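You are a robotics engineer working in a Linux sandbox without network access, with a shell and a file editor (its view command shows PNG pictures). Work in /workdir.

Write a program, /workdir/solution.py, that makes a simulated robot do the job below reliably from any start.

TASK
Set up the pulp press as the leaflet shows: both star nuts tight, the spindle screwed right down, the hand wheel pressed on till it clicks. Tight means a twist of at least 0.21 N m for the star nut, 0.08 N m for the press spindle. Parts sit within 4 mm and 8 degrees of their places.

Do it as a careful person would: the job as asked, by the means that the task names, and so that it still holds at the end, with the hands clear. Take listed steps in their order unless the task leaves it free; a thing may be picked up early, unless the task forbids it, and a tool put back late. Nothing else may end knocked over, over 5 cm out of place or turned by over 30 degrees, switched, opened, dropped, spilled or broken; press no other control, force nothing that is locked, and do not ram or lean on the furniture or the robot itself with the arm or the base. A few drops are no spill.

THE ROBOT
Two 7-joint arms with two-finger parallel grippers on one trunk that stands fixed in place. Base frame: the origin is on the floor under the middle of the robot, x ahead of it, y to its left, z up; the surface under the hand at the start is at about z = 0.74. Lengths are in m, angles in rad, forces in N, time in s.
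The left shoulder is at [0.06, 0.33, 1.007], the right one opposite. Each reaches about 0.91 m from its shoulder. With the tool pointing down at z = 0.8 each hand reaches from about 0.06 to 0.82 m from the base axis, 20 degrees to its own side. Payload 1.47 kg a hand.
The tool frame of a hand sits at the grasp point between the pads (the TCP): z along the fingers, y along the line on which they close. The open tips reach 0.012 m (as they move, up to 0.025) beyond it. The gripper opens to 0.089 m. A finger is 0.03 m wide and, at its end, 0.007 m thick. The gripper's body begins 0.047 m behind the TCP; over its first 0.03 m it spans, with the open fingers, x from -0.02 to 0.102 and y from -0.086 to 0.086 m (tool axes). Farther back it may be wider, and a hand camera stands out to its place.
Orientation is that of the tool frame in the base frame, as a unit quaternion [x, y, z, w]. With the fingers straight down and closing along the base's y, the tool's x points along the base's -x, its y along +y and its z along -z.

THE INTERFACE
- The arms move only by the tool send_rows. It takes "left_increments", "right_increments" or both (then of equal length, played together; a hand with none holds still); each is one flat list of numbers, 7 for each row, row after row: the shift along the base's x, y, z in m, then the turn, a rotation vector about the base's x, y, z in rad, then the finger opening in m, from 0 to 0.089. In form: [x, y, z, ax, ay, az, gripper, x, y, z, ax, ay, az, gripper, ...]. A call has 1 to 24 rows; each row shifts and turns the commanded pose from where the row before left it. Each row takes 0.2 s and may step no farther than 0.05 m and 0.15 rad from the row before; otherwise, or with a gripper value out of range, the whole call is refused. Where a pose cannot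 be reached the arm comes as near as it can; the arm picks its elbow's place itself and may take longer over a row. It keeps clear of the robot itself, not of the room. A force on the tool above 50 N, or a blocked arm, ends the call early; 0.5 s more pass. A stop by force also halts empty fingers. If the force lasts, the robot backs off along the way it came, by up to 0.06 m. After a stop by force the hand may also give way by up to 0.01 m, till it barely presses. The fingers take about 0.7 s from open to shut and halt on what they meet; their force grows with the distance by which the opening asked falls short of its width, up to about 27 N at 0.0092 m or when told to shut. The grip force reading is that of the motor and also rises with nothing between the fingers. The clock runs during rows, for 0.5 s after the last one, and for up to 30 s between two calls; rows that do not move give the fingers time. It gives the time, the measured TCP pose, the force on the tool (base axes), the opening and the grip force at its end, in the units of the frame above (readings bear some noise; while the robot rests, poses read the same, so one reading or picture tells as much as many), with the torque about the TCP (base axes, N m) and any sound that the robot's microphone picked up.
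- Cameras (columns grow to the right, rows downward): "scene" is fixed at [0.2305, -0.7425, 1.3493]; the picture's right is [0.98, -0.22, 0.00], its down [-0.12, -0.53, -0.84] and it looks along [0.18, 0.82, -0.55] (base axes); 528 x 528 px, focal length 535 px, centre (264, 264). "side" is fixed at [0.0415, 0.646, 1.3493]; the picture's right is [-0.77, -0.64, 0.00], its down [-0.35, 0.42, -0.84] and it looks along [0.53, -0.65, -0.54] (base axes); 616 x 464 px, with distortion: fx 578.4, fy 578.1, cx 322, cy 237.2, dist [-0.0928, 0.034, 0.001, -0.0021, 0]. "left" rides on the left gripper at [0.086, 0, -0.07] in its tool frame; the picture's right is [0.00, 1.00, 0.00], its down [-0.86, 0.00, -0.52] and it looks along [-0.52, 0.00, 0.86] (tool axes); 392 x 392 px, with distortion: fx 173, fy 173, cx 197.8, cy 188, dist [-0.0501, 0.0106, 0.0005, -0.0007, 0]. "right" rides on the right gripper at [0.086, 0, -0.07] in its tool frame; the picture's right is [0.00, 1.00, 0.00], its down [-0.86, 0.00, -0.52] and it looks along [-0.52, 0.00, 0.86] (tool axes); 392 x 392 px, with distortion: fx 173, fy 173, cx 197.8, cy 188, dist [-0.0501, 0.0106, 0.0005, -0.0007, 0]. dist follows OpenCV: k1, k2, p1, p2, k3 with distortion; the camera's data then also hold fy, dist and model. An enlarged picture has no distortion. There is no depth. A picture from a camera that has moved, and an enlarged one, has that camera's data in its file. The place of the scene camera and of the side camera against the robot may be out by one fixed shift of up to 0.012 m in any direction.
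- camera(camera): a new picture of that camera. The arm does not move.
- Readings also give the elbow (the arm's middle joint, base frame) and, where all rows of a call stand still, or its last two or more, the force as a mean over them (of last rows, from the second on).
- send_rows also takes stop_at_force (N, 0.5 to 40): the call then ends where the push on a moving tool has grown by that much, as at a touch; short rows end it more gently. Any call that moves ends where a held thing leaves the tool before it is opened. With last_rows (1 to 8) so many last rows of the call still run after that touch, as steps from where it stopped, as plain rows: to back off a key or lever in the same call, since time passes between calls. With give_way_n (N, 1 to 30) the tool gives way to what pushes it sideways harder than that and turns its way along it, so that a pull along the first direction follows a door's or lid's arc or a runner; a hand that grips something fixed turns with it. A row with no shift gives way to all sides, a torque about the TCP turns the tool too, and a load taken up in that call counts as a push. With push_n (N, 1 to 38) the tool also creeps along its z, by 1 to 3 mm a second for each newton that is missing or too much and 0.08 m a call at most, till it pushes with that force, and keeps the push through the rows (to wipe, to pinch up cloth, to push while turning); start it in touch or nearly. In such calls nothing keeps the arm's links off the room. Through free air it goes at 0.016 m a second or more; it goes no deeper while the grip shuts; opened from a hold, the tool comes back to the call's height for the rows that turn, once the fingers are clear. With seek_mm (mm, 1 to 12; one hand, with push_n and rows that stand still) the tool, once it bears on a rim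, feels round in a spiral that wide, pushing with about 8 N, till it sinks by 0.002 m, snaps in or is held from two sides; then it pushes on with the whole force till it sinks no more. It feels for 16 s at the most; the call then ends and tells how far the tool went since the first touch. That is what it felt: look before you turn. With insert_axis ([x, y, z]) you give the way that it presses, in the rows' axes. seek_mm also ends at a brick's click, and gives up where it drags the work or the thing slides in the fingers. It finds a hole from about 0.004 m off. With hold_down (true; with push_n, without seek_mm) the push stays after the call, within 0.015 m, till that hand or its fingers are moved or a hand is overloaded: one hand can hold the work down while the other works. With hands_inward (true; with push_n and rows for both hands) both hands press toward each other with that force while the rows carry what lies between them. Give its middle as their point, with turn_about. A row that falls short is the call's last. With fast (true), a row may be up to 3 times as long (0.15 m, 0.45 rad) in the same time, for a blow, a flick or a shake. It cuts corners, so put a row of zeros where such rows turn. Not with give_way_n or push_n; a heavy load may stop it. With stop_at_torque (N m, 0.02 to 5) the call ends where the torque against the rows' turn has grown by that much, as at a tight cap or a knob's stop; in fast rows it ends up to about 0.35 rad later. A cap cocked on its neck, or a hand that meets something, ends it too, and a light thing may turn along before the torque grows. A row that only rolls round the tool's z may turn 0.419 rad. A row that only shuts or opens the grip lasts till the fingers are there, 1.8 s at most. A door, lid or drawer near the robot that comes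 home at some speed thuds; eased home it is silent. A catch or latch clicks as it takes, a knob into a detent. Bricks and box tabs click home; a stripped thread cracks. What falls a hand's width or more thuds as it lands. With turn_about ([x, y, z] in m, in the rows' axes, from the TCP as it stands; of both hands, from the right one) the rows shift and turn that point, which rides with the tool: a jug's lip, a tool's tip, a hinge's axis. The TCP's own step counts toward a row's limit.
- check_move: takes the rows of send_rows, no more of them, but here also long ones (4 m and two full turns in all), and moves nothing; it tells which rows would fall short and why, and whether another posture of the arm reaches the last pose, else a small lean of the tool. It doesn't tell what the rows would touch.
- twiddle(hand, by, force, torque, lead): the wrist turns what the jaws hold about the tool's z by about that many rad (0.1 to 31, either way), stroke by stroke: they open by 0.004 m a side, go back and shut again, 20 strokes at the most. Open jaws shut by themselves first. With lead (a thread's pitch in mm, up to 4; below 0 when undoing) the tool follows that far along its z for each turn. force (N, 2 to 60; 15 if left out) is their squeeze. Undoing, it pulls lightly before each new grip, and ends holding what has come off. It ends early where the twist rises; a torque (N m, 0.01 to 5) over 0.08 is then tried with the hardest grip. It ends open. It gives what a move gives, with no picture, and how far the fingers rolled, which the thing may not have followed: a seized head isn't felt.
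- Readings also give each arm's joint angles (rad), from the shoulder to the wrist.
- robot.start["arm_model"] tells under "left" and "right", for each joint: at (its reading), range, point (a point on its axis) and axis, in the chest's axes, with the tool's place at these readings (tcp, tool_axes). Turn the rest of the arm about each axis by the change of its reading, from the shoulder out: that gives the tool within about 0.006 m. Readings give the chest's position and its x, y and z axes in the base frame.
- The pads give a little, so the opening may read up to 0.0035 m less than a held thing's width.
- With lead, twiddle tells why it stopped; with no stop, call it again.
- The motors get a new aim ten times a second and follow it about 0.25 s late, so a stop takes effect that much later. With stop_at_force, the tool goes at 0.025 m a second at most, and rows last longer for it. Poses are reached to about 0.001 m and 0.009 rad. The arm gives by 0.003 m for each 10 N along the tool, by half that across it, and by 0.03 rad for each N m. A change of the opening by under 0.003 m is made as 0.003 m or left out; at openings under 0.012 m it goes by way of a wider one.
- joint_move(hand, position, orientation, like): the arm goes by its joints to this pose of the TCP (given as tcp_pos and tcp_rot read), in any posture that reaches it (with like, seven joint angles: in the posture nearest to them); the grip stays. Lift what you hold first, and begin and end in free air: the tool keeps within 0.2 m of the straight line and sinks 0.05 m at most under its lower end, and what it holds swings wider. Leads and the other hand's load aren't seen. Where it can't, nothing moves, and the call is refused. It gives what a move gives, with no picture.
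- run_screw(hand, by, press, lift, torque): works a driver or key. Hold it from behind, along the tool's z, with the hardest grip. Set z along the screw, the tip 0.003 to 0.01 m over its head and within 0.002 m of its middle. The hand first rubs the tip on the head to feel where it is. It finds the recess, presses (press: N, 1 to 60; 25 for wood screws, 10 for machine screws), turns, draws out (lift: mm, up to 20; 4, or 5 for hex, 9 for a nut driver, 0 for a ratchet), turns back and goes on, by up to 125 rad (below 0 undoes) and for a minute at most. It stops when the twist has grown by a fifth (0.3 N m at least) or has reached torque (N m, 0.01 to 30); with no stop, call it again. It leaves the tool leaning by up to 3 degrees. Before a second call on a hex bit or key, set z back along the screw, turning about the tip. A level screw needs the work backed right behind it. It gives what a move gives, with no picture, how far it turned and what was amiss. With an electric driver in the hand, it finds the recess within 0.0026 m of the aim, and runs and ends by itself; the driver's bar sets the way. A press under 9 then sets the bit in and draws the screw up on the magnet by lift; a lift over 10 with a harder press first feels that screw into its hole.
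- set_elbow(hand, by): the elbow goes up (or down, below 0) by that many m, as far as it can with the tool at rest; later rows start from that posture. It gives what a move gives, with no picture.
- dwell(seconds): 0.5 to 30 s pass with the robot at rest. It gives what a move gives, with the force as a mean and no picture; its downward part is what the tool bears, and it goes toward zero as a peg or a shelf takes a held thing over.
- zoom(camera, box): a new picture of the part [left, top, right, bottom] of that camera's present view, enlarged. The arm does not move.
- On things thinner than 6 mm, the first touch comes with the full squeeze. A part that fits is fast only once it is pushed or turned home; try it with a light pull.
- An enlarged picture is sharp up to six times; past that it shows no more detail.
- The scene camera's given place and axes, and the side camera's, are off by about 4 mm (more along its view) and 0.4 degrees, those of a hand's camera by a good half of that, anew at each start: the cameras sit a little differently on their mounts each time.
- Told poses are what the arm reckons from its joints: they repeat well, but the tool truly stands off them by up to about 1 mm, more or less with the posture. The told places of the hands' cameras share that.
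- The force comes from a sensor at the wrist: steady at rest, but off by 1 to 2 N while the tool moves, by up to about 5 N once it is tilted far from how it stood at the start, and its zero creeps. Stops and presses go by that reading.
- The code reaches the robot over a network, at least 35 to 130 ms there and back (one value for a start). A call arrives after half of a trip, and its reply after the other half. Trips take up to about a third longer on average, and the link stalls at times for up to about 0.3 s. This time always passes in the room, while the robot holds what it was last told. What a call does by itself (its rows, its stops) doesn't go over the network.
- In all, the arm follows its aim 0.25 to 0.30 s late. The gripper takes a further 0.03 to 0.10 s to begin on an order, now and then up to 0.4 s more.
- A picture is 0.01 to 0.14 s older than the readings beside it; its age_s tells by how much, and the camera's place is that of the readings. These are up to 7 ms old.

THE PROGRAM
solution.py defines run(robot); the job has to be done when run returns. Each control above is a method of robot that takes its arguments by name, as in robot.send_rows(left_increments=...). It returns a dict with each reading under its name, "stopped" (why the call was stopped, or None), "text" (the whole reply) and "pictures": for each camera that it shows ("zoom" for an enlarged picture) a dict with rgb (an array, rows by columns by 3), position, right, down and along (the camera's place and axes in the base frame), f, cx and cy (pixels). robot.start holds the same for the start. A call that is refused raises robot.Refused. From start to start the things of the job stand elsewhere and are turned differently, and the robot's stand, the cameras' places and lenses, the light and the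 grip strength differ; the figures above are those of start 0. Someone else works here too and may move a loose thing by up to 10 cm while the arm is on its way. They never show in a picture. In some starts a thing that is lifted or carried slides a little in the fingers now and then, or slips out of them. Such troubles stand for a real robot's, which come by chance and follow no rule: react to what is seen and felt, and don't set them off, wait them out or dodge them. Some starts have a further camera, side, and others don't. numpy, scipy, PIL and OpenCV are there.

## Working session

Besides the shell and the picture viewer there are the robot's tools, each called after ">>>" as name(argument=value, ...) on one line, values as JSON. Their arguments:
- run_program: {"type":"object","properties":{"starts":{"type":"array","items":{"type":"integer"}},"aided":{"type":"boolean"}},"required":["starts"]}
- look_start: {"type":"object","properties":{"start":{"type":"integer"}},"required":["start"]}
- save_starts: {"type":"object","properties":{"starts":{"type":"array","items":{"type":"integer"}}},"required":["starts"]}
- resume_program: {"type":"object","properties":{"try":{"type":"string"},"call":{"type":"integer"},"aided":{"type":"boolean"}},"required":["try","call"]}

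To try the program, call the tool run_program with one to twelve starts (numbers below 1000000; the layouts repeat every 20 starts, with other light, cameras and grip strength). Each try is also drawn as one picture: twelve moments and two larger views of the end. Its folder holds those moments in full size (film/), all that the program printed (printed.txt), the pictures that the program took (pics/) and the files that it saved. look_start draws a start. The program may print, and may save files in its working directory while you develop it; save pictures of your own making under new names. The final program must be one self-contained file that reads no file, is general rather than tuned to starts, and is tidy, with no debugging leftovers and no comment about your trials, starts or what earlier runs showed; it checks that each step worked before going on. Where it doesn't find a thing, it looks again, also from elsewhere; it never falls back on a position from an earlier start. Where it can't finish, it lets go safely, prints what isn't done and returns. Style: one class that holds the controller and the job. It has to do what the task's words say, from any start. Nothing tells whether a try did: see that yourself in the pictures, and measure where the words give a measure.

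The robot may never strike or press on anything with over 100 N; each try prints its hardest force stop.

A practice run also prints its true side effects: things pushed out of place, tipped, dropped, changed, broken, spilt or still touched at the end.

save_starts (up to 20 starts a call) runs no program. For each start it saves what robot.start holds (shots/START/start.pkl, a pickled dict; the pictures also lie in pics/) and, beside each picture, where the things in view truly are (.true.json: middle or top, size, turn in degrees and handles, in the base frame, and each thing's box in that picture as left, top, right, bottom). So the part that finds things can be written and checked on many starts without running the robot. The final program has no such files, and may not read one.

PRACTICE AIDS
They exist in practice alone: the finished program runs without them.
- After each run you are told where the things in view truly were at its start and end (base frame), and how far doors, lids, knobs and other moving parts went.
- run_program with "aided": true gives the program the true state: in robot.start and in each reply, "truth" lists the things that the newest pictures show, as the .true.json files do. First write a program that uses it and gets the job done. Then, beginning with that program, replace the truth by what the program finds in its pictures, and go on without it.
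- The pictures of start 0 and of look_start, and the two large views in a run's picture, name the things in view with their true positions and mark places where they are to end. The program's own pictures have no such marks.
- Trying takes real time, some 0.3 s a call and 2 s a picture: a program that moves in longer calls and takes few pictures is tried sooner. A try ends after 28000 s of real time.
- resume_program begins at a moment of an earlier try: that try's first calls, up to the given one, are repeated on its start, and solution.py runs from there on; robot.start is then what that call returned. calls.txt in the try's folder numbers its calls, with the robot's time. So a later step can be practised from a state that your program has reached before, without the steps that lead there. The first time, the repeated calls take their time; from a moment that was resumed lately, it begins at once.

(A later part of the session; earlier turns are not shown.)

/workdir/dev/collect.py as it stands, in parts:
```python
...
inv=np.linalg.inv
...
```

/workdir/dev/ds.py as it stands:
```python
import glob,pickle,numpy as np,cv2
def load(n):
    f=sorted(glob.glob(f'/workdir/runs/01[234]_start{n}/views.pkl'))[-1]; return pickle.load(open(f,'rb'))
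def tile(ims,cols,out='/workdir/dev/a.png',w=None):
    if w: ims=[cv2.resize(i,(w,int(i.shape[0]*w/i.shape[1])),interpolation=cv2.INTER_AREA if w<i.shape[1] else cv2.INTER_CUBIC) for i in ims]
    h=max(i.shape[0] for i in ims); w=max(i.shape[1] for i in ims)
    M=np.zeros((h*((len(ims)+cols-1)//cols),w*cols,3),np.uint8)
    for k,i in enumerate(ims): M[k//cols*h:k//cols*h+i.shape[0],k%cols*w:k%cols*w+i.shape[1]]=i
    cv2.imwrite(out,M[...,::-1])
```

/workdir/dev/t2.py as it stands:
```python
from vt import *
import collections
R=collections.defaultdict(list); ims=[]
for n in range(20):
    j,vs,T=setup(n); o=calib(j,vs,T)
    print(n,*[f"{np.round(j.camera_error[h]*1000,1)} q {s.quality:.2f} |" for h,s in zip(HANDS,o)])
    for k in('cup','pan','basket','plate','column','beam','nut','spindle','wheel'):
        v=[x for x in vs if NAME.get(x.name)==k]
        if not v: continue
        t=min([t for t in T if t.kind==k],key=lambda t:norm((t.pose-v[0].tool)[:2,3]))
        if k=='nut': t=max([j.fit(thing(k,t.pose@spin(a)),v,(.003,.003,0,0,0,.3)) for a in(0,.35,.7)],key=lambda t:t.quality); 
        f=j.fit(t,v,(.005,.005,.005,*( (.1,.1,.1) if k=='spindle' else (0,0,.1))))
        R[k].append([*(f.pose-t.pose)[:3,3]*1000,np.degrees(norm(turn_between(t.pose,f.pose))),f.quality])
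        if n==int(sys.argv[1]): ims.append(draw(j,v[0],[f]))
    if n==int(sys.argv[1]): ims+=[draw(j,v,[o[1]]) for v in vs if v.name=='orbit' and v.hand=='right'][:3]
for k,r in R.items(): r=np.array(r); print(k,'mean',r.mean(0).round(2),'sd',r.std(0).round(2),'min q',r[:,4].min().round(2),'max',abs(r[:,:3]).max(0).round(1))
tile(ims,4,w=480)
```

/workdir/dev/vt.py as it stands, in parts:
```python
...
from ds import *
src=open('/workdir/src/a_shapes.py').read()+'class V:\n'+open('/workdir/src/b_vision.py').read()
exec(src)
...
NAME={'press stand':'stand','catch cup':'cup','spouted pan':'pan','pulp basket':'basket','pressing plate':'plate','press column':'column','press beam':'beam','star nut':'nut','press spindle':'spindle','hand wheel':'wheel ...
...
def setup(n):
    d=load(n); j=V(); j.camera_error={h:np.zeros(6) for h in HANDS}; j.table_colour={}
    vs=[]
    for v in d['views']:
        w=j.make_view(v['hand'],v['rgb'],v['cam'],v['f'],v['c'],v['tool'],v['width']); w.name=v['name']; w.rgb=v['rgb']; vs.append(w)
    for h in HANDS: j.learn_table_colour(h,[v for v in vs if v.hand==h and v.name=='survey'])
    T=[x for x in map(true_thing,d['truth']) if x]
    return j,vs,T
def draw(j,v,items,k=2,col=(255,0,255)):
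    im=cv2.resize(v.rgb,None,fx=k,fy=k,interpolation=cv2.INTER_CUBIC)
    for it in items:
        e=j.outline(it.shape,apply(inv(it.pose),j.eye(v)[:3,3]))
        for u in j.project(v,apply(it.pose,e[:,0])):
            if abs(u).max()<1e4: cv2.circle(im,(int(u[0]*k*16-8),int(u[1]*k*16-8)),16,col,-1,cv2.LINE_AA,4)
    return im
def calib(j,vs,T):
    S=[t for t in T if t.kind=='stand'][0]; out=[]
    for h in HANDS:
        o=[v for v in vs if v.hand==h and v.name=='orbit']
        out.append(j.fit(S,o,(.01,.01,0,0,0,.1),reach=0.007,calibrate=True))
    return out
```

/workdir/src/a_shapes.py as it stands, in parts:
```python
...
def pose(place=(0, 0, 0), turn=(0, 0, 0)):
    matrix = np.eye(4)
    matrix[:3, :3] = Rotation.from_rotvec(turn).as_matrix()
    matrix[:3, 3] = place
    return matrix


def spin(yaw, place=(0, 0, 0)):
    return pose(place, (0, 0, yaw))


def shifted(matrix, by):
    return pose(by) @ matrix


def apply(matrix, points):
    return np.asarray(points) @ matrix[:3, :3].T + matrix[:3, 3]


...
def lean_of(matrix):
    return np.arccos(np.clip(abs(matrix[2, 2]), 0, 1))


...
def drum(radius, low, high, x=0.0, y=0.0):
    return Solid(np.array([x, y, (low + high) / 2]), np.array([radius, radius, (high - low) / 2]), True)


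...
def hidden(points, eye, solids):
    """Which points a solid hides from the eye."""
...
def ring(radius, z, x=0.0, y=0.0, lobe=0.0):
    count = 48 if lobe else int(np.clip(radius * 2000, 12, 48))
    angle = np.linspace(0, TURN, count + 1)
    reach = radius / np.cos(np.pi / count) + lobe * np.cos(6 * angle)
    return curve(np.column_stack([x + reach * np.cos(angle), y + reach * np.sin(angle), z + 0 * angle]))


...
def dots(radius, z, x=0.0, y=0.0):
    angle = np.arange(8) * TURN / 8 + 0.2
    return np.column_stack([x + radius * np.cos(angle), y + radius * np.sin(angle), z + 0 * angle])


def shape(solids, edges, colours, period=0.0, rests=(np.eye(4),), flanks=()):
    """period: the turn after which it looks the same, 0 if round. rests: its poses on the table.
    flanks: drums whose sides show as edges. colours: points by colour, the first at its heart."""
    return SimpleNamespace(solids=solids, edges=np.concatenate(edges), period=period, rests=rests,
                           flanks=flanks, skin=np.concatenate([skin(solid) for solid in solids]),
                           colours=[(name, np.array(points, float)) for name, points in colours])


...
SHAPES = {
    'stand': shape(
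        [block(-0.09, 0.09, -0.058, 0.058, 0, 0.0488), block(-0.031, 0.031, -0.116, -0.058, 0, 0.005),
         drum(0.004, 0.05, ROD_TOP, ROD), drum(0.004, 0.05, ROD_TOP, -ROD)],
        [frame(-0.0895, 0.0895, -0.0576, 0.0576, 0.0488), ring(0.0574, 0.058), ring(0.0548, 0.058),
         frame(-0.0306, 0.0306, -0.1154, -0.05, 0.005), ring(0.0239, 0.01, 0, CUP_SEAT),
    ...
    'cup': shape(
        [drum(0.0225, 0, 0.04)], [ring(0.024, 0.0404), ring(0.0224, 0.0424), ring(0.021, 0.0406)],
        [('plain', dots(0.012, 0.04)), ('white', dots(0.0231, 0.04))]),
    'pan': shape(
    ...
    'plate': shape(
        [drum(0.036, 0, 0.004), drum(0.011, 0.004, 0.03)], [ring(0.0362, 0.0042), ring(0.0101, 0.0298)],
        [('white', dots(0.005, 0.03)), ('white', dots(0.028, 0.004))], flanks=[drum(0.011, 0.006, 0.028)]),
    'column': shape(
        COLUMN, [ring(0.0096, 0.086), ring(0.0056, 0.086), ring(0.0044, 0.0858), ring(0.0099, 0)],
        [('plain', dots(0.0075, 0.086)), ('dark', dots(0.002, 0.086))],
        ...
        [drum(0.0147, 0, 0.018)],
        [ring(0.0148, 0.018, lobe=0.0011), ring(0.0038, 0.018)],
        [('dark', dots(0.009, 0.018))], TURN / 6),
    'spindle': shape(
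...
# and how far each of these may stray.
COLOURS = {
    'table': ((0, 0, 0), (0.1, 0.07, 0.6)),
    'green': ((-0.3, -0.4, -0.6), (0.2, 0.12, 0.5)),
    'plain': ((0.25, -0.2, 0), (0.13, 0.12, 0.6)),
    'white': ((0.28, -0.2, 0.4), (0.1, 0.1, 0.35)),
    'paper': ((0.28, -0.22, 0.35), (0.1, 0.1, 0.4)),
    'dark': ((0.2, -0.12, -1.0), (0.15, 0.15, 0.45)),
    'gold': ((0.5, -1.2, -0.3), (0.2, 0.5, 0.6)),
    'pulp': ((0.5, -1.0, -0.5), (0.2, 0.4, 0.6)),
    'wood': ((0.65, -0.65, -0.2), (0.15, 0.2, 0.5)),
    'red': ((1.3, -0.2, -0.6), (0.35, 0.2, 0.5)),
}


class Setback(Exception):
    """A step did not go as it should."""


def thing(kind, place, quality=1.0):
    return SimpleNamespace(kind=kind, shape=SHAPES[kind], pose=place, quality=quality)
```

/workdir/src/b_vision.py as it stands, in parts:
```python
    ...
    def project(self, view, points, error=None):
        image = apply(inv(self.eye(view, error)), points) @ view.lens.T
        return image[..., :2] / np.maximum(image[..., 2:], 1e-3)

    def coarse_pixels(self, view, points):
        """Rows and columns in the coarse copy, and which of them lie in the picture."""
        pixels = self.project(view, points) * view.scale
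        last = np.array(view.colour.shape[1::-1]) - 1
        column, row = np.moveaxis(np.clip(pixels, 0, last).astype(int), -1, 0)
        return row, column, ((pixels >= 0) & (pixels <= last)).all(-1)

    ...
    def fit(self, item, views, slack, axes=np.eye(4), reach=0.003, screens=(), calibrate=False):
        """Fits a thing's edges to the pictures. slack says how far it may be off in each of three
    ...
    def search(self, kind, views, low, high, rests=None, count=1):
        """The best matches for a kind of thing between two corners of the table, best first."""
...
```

```bash
cd /workdir/dev; python - <<'E'
p='/workdir/src/a_shapes.py'; s=open(p).read()
s=s.replace("[drum(0.0225, 0, 0.04)], [ring(0.024, 0.0404), ring(0.0224, 0.0424), ring(0.021, 0.0406)],","[drum(0.0195, 0, 0.02), drum(0.0222, 0.02, 0.04)],\n        [ring(0.024, 0.0402), ring(0.0224, 0.0417), ring(0.0208, 0.04), ring(0.0196, 0)],")
s=s.replace("ring(0.0044, 0.0858)","ring(0.0044, 0.0858)")
s=s.replace("ring(0.0038, 0.018)","ring(0.0042, 0.018)")
s=s.replace("[ring(0.0362, 0.0042), ring(0.0101, 0.0298)]","[ring(0.0363, 0.004), ring(0.0101, 0.0298)]")
open(p,'w').write(s)
E
python t2.py 3 | tail -9
cat > t5.py <<'E'
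from vt import *
ims=[]
for n in map(int,sys.argv[1].split(',')):
    j,vs,T=setup(n); calib(j,vs,T)
    ims+=[draw(j,v,[t for t in T if t.kind in('bottle','peg board','leaflet','spindle')],1) for v in vs if v.name=='survey']
tile(ims,4,w=480)
E
python t5.py 1,6
```

```text
cup mean [0.06 0.06 0.35 0.   0.84] sd [0.46 0.65 0.53 0.   0.08] min q 0.52 max [1.4 1.5 1.4]
pan mean [0.13 0.03 0.09 0.84 0.92] sd [0.66 0.63 0.3  0.35 0.03] min q 0.87 max [1.5 1.7 0.7]
basket mean [ 0.15  0.08 -0.08  0.    0.98] sd [0.79 0.57 0.29 0.   0.02] min q 0.94 max [2.  1.1 0.7]
plate mean [ 0.31 -0.01 -0.29  0.    0.95] sd [0.7  0.64 0.59 0.   0.04] min q 0.85 max [2.4 1.2 1.3]
column mean [-0.15 -0.05  0.26  0.    0.92] sd [0.86 1.16 0.48 0.   0.03] min q 0.83 max [2.  2.1 1.1]
beam mean [-0.05  0.15  0.04  0.3   0.87] sd [0.82 0.95 0.61 0.18 0.09] min q 0.66 max [2.3 1.8 2.4]
nut mean [ 0.11 -0.05 -0.6   0.3   0.97] sd [0.28 0.33 0.7  0.46 0.03] min q 0.86 max [0.8 0.7 2.4]
spindle mean [ 0.21 -0.18  0.51  2.86  0.51] sd [0.88 0.92 1.18 1.91 0.21] min q 0.25 max [1.6 2.  2.8]
wheel mean [ 0.12 -0.02  0.7   0.    0.93] sd [0.77 1.07 0.45 0.   0.03] min q 0.85 max [1.5 2.3 2.4]
```

View /workdir/dev/a.png

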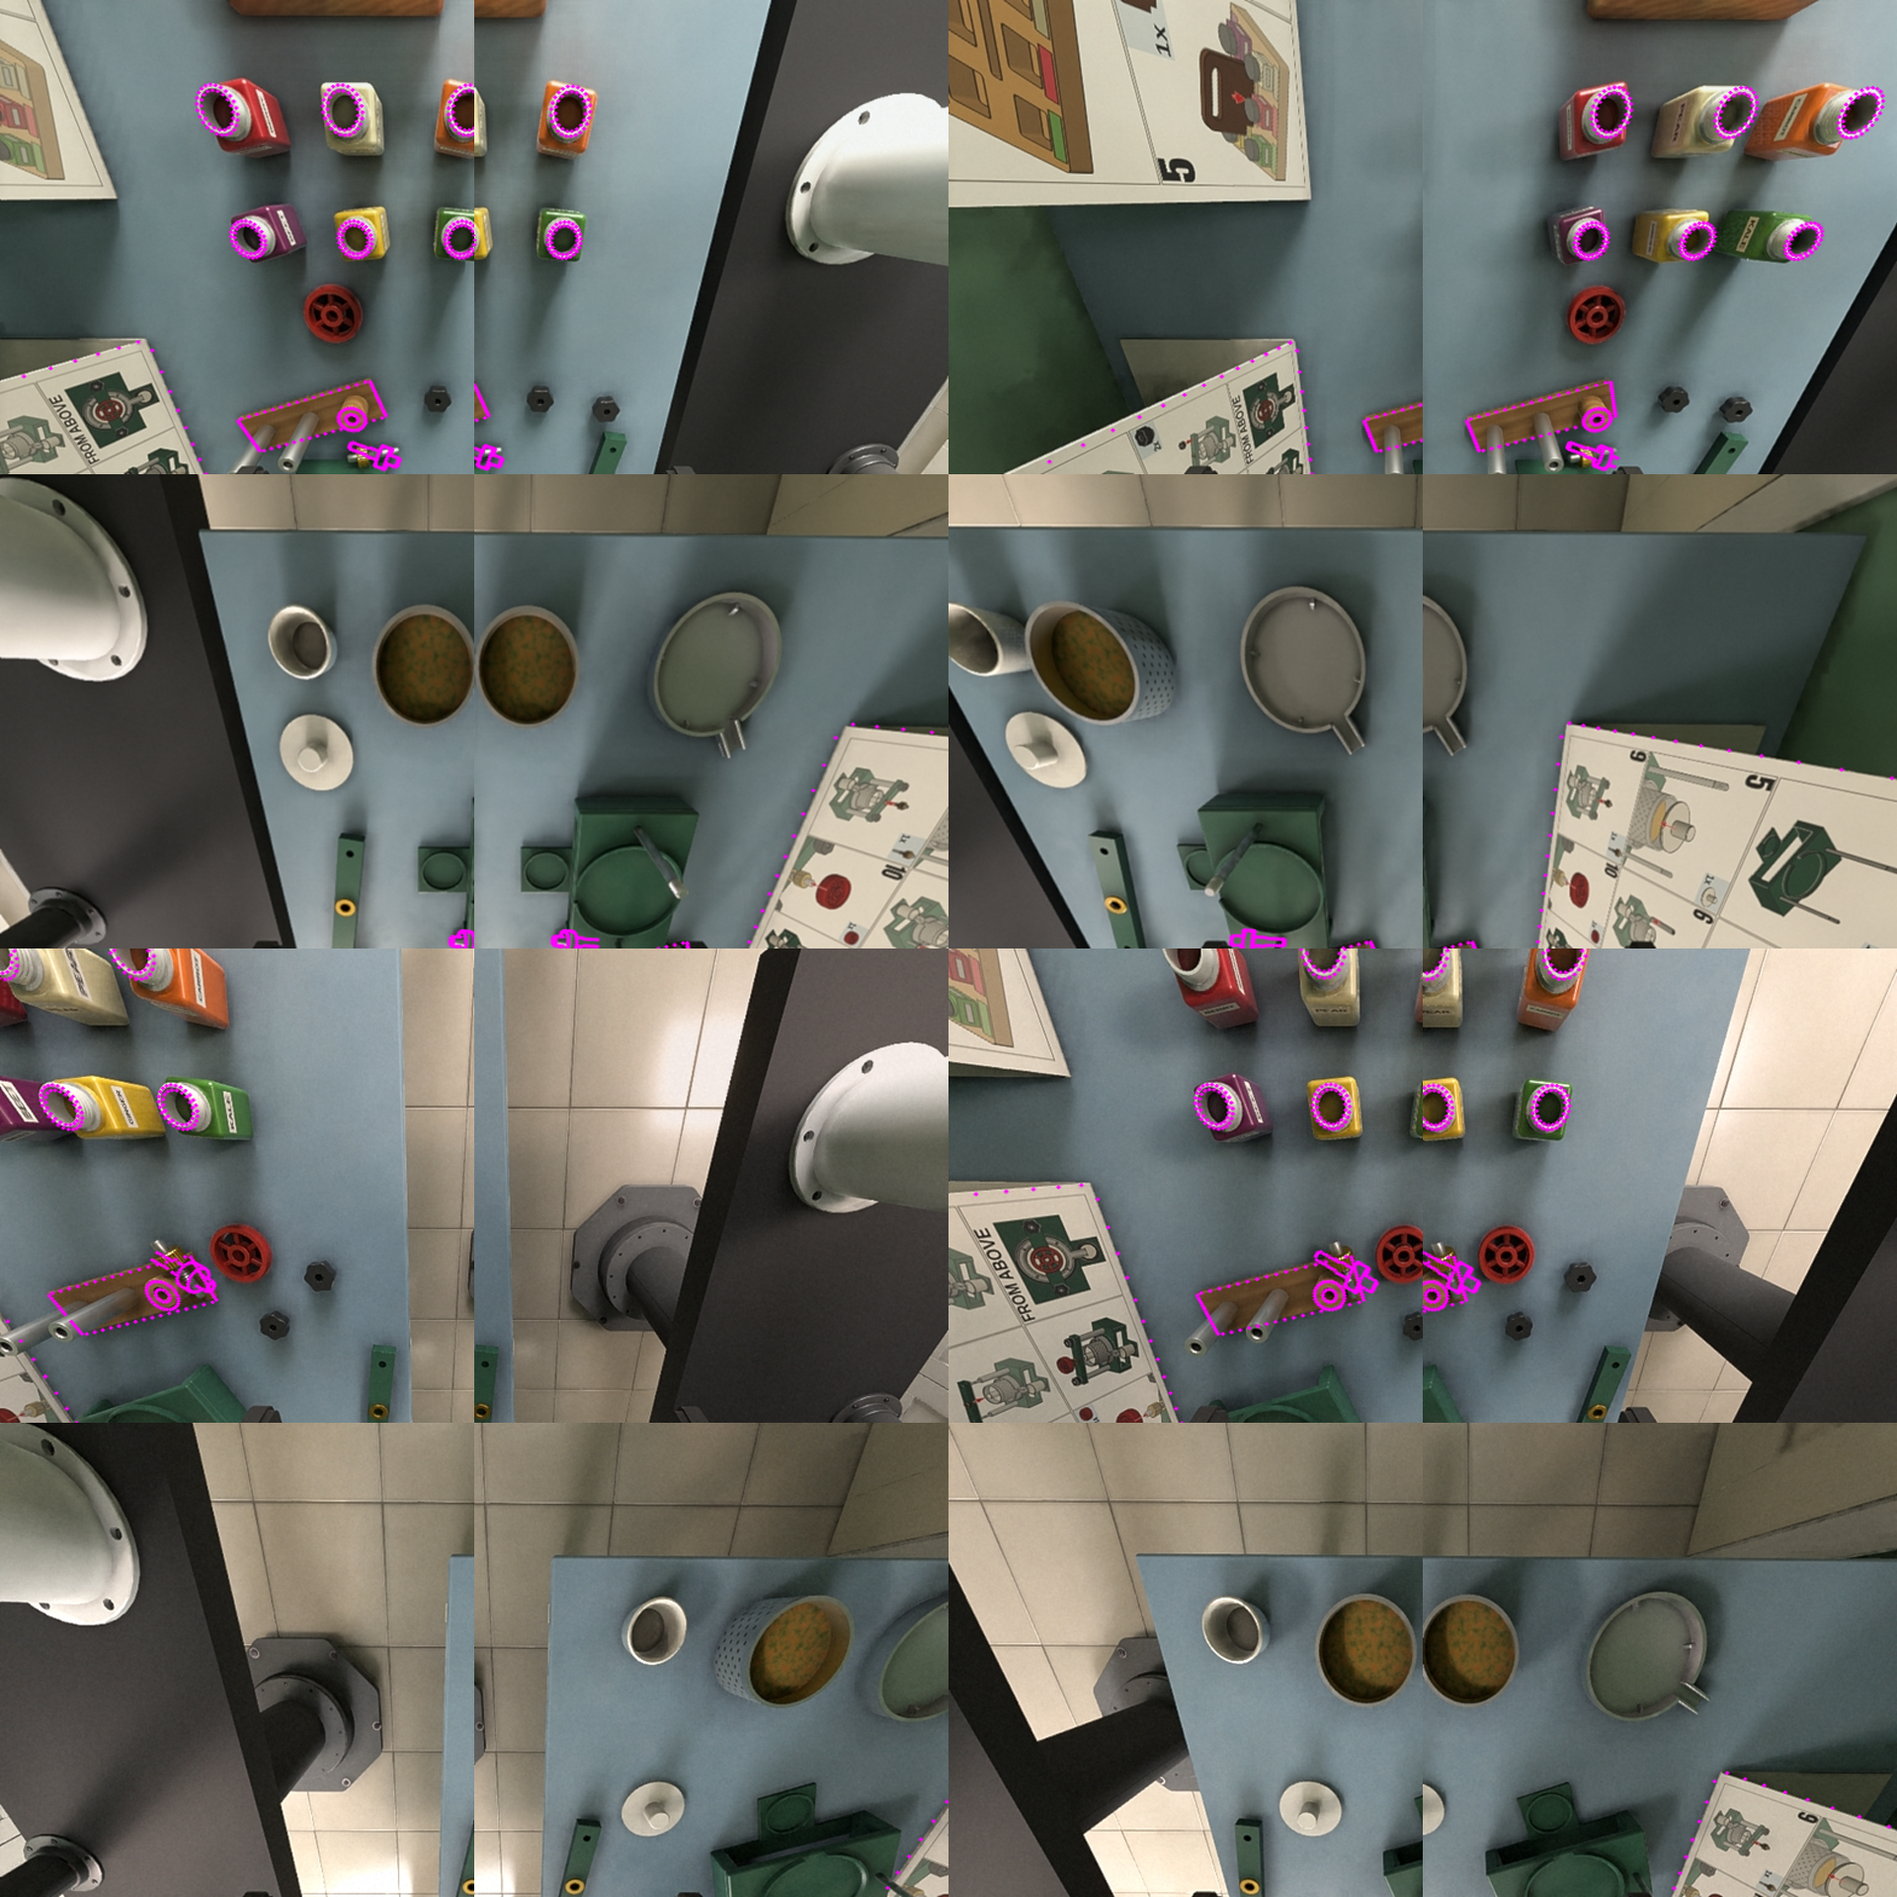

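```bash
cd /workdir/dev; cat >> vt.py <<'E'
def fix_spindle(j,vs,T):
    for i,t in enumerate(T):
        if t.kind=='spindle' and lean_of(t.pose)>.5:
            mid=apply(t.pose,[0,0,-.013]); o=shifted(spin(np.pi)@shifted(t.pose,-mid),mid)
            v=[x for x in vs if NAME.get(x.name)=='spindle'] or [x for x in vs if x.name=='survey' and x.hand=='right']
            T[i]=max([j.fit(thing('spindle',p),v,(.003,.003,.002,.1,.1,.1)) for p in(t.pose,o)],key=lambda t:t.quality)
E
cat > t6.py <<'E'
from vt import *
import collections,pickle
C=collections.defaultdict(list)
for n in range(20):
    j,vs,T=setup(n); calib(j,vs,T); fix_spindle(j,vs,T)
    print(n,j.table_colour,[(round(t.quality,2),round(np.degrees(np.arccos(t.pose[2,2]))),t.pose[:3,3].round(4)) for t in T if t.kind=='spindle'])
    for v in vs:
        if v.name=='orbit': continue
        eye=j.eye(v)[:3,3]
        for t in T:
            for gi,(name,pts) in enumerate(t.shape.colours):
                P=apply(t.pose,pts); ok=np.ones(len(P),bool)
                for o in T: ok&=~hidden(apply(inv(o.pose),P),apply(inv(o.pose),eye),o.shape.solids)
                r,c,ins=j.coarse_pixels(v,P); ok&=ins
                C[name,t.kind,gi]+=list(v.colour[r[ok],c[ok]]-j.table_colour[v.hand])
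for k in sorted(C):
    a=np.array(C[k]); print(k,len(a),*np.percentile(a,[5,50,95],axis=0).T.round(2))
E
python t6.py
```

```text
0 {'left': array([-0.2031,  0.0371,  4.6846], dtype=float32), 'right': array([-0.2239,  0.0637,  4.926 ], dtype=float32)} [(np.float32(0.72), 91, array([ 0.4987, -0.1736,  0.7545]))]
1 {'left': array([-0.1207,  0.0006,  4.6509], dtype=float32), 'right': array([-0.1449,  0.0066,  4.7582], dtype=float32)} [(np.float32(0.37), 79, array([ 0.4106, -0.0318,  0.7554]))]
2 {'left': array([-0.1131, -0.0535,  4.7206], dtype=float32), 'right': array([-0.2092,  0.0047,  4.699 ], dtype=float32)} [(1.0, 0, array([ 0.433, -0.087,  0.796]))]
3 {'left': array([-0.1331, -0.0101,  4.5548], dtype=float32), 'right': array([-0.1107, -0.0335,  4.5439], dtype=float32)} [(1.0, 0, array([ 0.425, -0.144,  0.796]))]
4 {'left': array([-0.1625,  0.037 ,  4.7063], dtype=float32), 'right': array([-0.1586,  0.029 ,  4.7448], dtype=float32)} [(1.0, 0, array([ 0.473, -0.175,  0.796]))]
5 {'left': array([-0.1961,  0.0654,  4.8234], dtype=float32), 'right': array([-0.1611,  0.0413,  4.7208], dtype=float32)} [(np.float32(0.7), 79, array([ 0.3891, -0.0885,  0.7552]))]
6 {'left': array([-0.1198,  0.0344,  4.9201], dtype=float32), 'right': array([-0.1314,  0.0456,  4.7839], dtype=float32)} [(np.float32(0.43), 73, array([ 0.5988, -0.2072,  0.7667]))]
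7 {'left': array([-0.1073,  0.0159,  4.8064], dtype=float32), 'right': array([-0.1997,  0.0567,  4.8194], dtype=float32)} [(np.float32(0.41), 80, array([ 0.5426, -0.0491,  0.7559]))]
8 {'left': array([-0.1559,  0.0389,  4.796 ], dtype=float32), 'right': array([-0.1907,  0.055 ,  4.8297], dtype=float32)} [(np.float32(0.44), 92, array([ 0.4965, -0.103 ,  0.755 ]))]
9 {'left': array([-0.1476,  0.044 ,  4.8004], dtype=float32), 'right': array([-0.1681,  0.053 ,  4.7211], dtype=float32)} [(1.0, 0, array([ 0.558, -0.151,  0.796]))]
10 {'left': array([-0.1395, -0.0038,  4.5495], dtype=float32), 'right': array([-0.144 ,  0.0352,  4.6692], dtype=float32)} [(np.float32(0.31), 74, array([ 0.5119, -0.0844,  0.7565]))]
11 {'left': array([-0.1927,  0.0483,  4.4008], dtype=float32), 'right': array([-0.2182,  0.1309,  4.5448], dtype=float32)} [(np.float32(0.4), 76, array([ 0.5169, -0.1927,  0.7569]))]
12 {'left': array([-0.1322,  0.0195,  4.5218], dtype=float32), 'right': array([-0.1268,  0.0398,  4.6464], dtype=float32)} [(np.float32(0.63), 83, array([ 0.384 , -0.1856,  0.7536]))]
13 {'left': array([-0.1897,  0.0209,  4.7658], dtype=float32), 'right': array([-0.238 ,  0.0595,  4.654 ], dtype=float32)} [(np.float32(0.31), 75, array([ 0.4614, -0.1605,  0.7541]))]
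14 {'left': array([-0.0987, -0.0082,  4.5672], dtype=float32), 'right': array([-0.0849, -0.017 ,  4.6606], dtype=float32)} [(np.float32(0.48), 72, array([ 0.4369, -0.1324,  0.7553]))]
15 {'left': array([-0.1449, -0.0008,  4.606 ], dtype=float32), 'right': array([-0.1806,  0.043 ,  4.808 ], dtype=float32)} [(np.float32(0.69), 77, array([0.452 , 0.0149, 0.7545]))]
16 {'left': array([-0.1242,  0.017 ,  4.7258], dtype=float32), 'right': array([-0.2127,  0.0576,  4.6603], dtype=float32)} [(np.float32(0.4), 75, array([ 0.4034, -0.1676,  0.7642]))]
17 {'left': array([-0.1508,  0.0246,  4.8211], dtype=float32), 'right': array([-0.1622,  0.0874,  4.8775], dtype=float32)} [(np.float32(0.45), 74, array([ 0.4594, -0.0787,  0.7656]))]
18 {'left': array([-0.1075,  0.0077,  4.8334], dtype=float32), 'right': array([-0.1336,  0.0104,  4.9283], dtype=float32)} [(np.float32(0.38), 75, array([0.5796, 0.0043, 0.7544]))]
19 {'left': array([-0.153 ,  0.0243,  4.8406], dtype=float32), 'right': array([-0.1251,  0.0119,  4.723 ], dtype=float32)} [(np.float32(0.78), 76, array([ 0.3767, -0.1259,  0.7558]))]
('dark', 'column', 1) 974 [0.1  0.17 0.34] [-0.42 -0.15 -0.06] [-1.63 -1.06 -0.  ]
('dark', 'nut', 0) 1399 [0.1  0.13 0.16] [-0.12 -0.09 -0.05] [-0.91 -0.7  -0.32]
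('gold', 'beam', 0) 638 [0.15 0.33 0.4 ] [-1.07 -0.75 -0.18] [-0.64 -0.11  0.7 ]
('gold', 'spindle', 0) 847 [-0.    0.3   0.45] [-1.16 -0.54 -0.  ] [-1.01 -0.45  0.3 ]
('green', 'beam', 1) 901 [-0.29 -0.19  0.09] [-0.28 -0.24 -0.1 ] [-0.54 -0.29  0.34]
('green', 'stand', 0) 346 [-0.3  -0.19 -0.03] [-0.29 -0.25 -0.18] [-0.62 -0.38 -0.12]
('green', 'stand', 1) 455 [-0.28 -0.2  -0.01] [-0.29 -0.26 -0.15] [-0.66 -0.38 -0.01]
('green', 'stand', 2) 574 [-0.33 -0.22 -0.05] [-0.3  -0.25 -0.16] [-1.02 -0.6  -0.28]
('paper', 'leaflet', 0) 236 [0.13 0.18 0.21] [-0.13 -0.11 -0.06] [0.13 0.48 0.77]
('paper', 'leaflet', 1) 504 [0.14 0.18 0.21] [-0.13 -0.11 -0.07] [0.22 0.5  0.81]
('paper', 'leaflet', 2) 184 [0.15 0.18 0.21] [-0.14 -0.12 -0.09] [0.37 0.61 0.9 ]
('plain', 'basket', 1) 573 [0.06 0.14 0.19] [-0.23 -0.11 -0.03] [-0.27  0.1   0.69]
('plain', 'column', 0) 972 [0.05 0.12 0.16] [-0.2  -0.14 -0.08] [-0.09  0.12  0.47]
('plain', 'cup', 0) 535 [0.13 0.18 0.21] [-0.21 -0.17 -0.12] [-0.84 -0.43  0.08]
('plain', 'pan', 0) 594 [0.04 0.12 0.15] [-0.21 -0.14 -0.1 ] [-0.29 -0.    0.3 ]
('plain', 'pan', 1) 271 [0.05 0.13 0.17] [-0.2  -0.13 -0.07] [-0.68 -0.25  0.31]
('pulp', 'basket', 0) 573 [0.22 0.33 0.44] [-0.8  -0.71 -0.63] [-1.1  -0.47 -0.13]
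('red', 'wheel', 0) 641 [0.82 1.06 1.24] [-0.25 -0.18 -0.12] [-0.84 -0.46 -0.06]
('red', 'wheel', 1) 630 [0.83 1.09 1.26] [-0.24 -0.18 -0.12] [-0.76 -0.44 -0.04]
('table', 'leaflet', 3) 554 [-0.    0.02  0.06] [-0.02  0.01  0.03] [-0.2   0.05  0.34]
('white', 'bottle', 0) 1730 [0.1  0.15 0.24] [-0.19 -0.1  -0.04] [-0.3   0.49  0.79]
('white', 'cup', 1) 533 [0.09 0.15 0.19] [-0.18 -0.11 -0.04] [-0.03  0.45  0.83]
('white', 'plate', 0) 616 [0.15 0.17 0.19] [-0.13 -0.11 -0.07] [0.35 0.65 0.85]
('white', 'plate', 1) 654 [0.14 0.17 0.2 ] [-0.15 -0.12 -0.08] [0.28 0.57 0.78]
('wood', 'peg board', 0) 305 [0.36 0.43 0.48] [-0.51 -0.45 -0.34] [-0.51 -0.32  0.04]
('wood', 'peg board', 1) 603 [0.32 0.43 0.48] [-0.51 -0.46 -0.27] [-0.55 -0.31  0.04]
```

```bash
cd /workdir/dev; python - <<'E'
p='/workdir/src/a_shapes.py'; s=open(p).read()
a=s.index("COLOURS = {"); b=s.index("class Setback")
s=s[:a]+'''COLOURS = {
    'table': ((0.01, 0, 0), (0.04, 0.03, 0.3)),
    'green': ((-0.2, -0.25, -0.4), (0.1, 0.05, 0.35)),
    'plain': ((0.13, -0.14, 0), (0.045, 0.05, 0.4)),
    'white': ((0.16, -0.11, 0.55), (0.04, 0.04, 0.3)),
    'black': ((0.13, -0.09, -0.7), (0.04, 0.04, 0.25)),
    'dark': ((0.18, -0.18, -1.1), (0.1, 0.15, 0.45)),
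    'gold': ((0.33, -0.8, -0.2), (0.08, 0.25, 0.6)),
    'pulp': ((0.33, -0.71, -0.55), (0.08, 0.08, 0.4)),
    'wood': ((0.43, -0.45, -0.3), (0.05, 0.06, 0.3)),
    'red': ((1.07, -0.18, -0.45), (0.2, 0.06, 0.35)),
}


'''+s[b:]
s=s.replace("('paper',","('white',").replace("[('dark', dots(0.009, 0.018))]","[('black', dots(0.009, 0.018))]").replace("[('plain', dots(0.012, 0.04)), ('white', dots(0.0231, 0.04))]","[('plain', dots(0.012, 0.04)), ('white', dots(0.0224, 0.0417))]")
open(p,'w').write(s)
E
cat > t7.py <<'E'
from vt import *
ims=[]
for n in map(int,sys.argv[1].split(',')):
    j,vs,T=setup(n); calib(j,vs,T); fix_spindle(j,vs,T); t=[t for t in T if t.kind=='spindle'][0]
    V_=[x for x in vs if NAME.get(x.name)=='spindle']
    f=j.fit(t,V_,(.002,.002,.002,.1,.1,.1),reach=.002)
    print(n,round(f.quality,2),np.degrees(np.arccos(f.pose[2,2])).round(1),f.pose[:3,3])
    for v in V_:
        K=3; im=draw(j,v,[f],K); u=j.project(v,apply(f.pose,f.shape.skin))*K; c=(u.min(0)+u.max(0))/2; h=np.ptp(u,axis=0).max()/2+25
        ims.append(cv2.getRectSubPix(im,(int(2*h),int(2*h)),tuple(c)))
tile(ims,4,w=450)
E
python t7.py 1,6,8,10,13,14
```

```text
1 0.39 78.3 [ 0.4105 -0.0321  0.7553]
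6 0.39 71.2 [ 0.599  -0.2072  0.7669]
8 0.43 91.8 [ 0.4965 -0.1029  0.7552]
10 0.3 72.9 [ 0.512  -0.0845  0.7566]
13 0.32 74.7 [ 0.4614 -0.1605  0.754 ]
14 0.48 70.2 [ 0.4369 -0.1325  0.755 ]
```

View /workdir/dev/a.png

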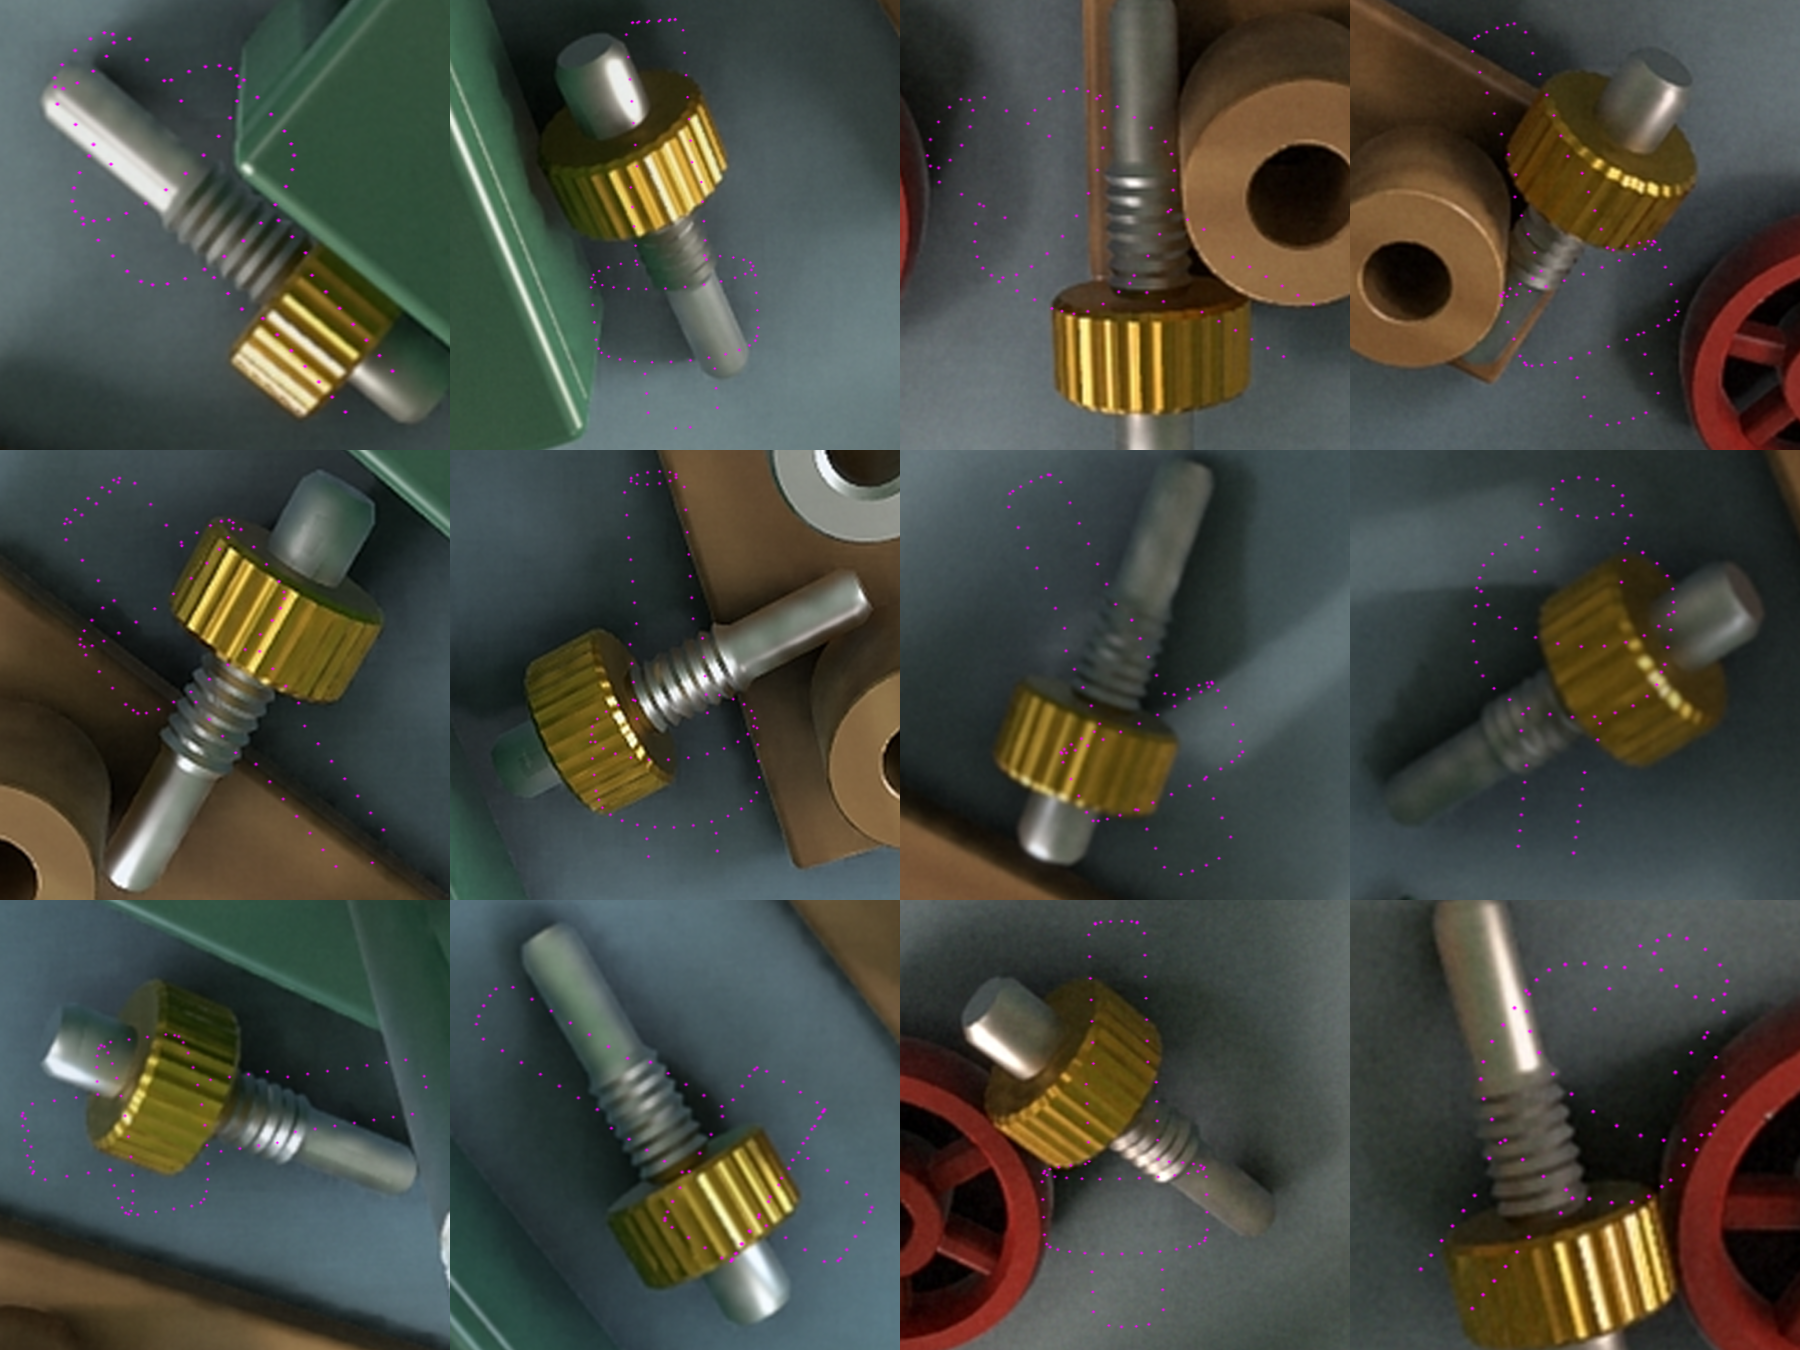

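```bash
cd /workdir/dev; cat > t8.py <<'E'
from vt import *
import collections,pickle
R=collections.defaultdict(list); tm=collections.Counter()
kinds=sys.argv[1].split(',') if sys.argv[1]!='all' else list(SHAPES)
mid=lambda t: apply(t.pose,[0,0,-.013]) if t.kind=='spindle' else t.pose[:3,3]
for n in (range(20) if len(sys.argv)<3 else map(int,sys.argv[2].split(','))):
    j,vs,T=setup(n); sv=[v for v in vs if v.name=='survey']
    for k in kinds:
        tr=[t for t in T if t.kind==k]; t0=time.time()
        f=j.search(k,sv,(.2,-.6),(.95,.5),count=len(tr)); tm[k]+=time.time()-t0
        good=[x.quality for x in f if min(norm((mid(x)-mid(t))[:2]) for t in tr)<(.01 if k!='leaflet' else .03)]
        bad=[x.quality for x in f if min(norm((mid(x)-mid(t))[:2]) for t in tr)>=(.01 if k!='leaflet' else .03)]
        R[k].append(f"{(min(good) if len(good)>=len(tr) else 0)*100:.0f}/{max(bad+[0])*100:.0f}")
for k,r in R.items(): print(k,round(tm[k]/len(r),1),' '.join(r))
E
time python t8.py all
```

```text
stand 1.8 62/0 64/0 63/0 65/0 72/0 66/0 59/0 77/0 76/0 74/0 57/0 77/54 64/0 66/0 78/0 62/0 66/0 63/0 60/0 61/0
cup 0.7 71/46 64/47 76/47 66/35 65/44 69/43 65/49 0/54 69/44 65/47 71/45 77/49 69/46 80/53 54/47 72/48 69/48 0/46 66/47 58/45
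pan 0.9 77/36 78/36 66/40 75/24 82/39 67/35 0/45 73/37 82/37 78/38 78/36 66/40 59/41 80/44 82/33 80/36 68/40 77/35 79/37 74/40
basket 0.3 74/0 78/0 77/0 71/0 75/0 79/0 80/0 72/0 82/0 71/0 76/0 65/0 73/0 80/0 81/0 76/0 78/0 79/0 78/0 74/0
plate 0.5 72/45 87/40 89/39 82/29 84/38 88/40 85/40 87/43 81/44 83/38 82/39 85/41 85/39 66/43 91/50 86/43 80/36 89/39 86/46 85/39
column 0.5 80/39 0/62 73/59 80/37 80/59 66/62 74/56 79/46 81/53 77/65 67/62 69/35 65/61 68/56 67/37 0/45 79/59 0/49 0/60 0/45
beam 1.1 86/23 61/22 49/21 69/22 64/21 74/28 67/23 74/28 78/33 85/23 64/20 74/29 57/22 86/28 57/24 47/27 70/24 47/23 59/22 0/24
nut 0.3 90/32 87/34 79/0 47/29 87/55 81/64 80/40 90/32 78/30 84/35 81/52 59/37 79/58 82/66 83/31 44/39 84/30 85/37 82/0 36/38
spindle 3.6 72/49 0/45 59/51 58/51 62/49 0/51 61/49 61/47 61/49 59/48 0/52 54/55 65/56 64/55 55/54 0/55 65/44 78/57 66/43 0/53
wheel 0.3 91/0 89/0 86/0 91/0 88/0 86/0 89/0 91/0 93/0 93/0 87/0 77/0 86/0 64/0 80/0 84/0 87/0 85/0 84/0 85/0
peg board 1.3 73/0 72/0 60/35 58/0 58/33 68/34 58/39 81/38 72/36 58/0 64/0 64/35 59/31 55/0 74/34 72/38 57/0 43/41 65/0 62/35
bottle 0.5 0/67 0/59 0/55 69/58 63/53 0/57 77/63 82/64 73/64 77/60 0/66 0/62 69/70 0/65 66/67 0/56 76/51 72/61 0/61 0/47
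leaflet 1.0 51/47 71/50 47/56 0/23 0/37 65/53 34/48 48/41 0/32 80/59 86/54 53/51 61/48 0/34 62/62 55/41 0/41 67/52 65/65 0/54
real	4m22.231s
user	5m42.930s
sys	0m5.079s
```

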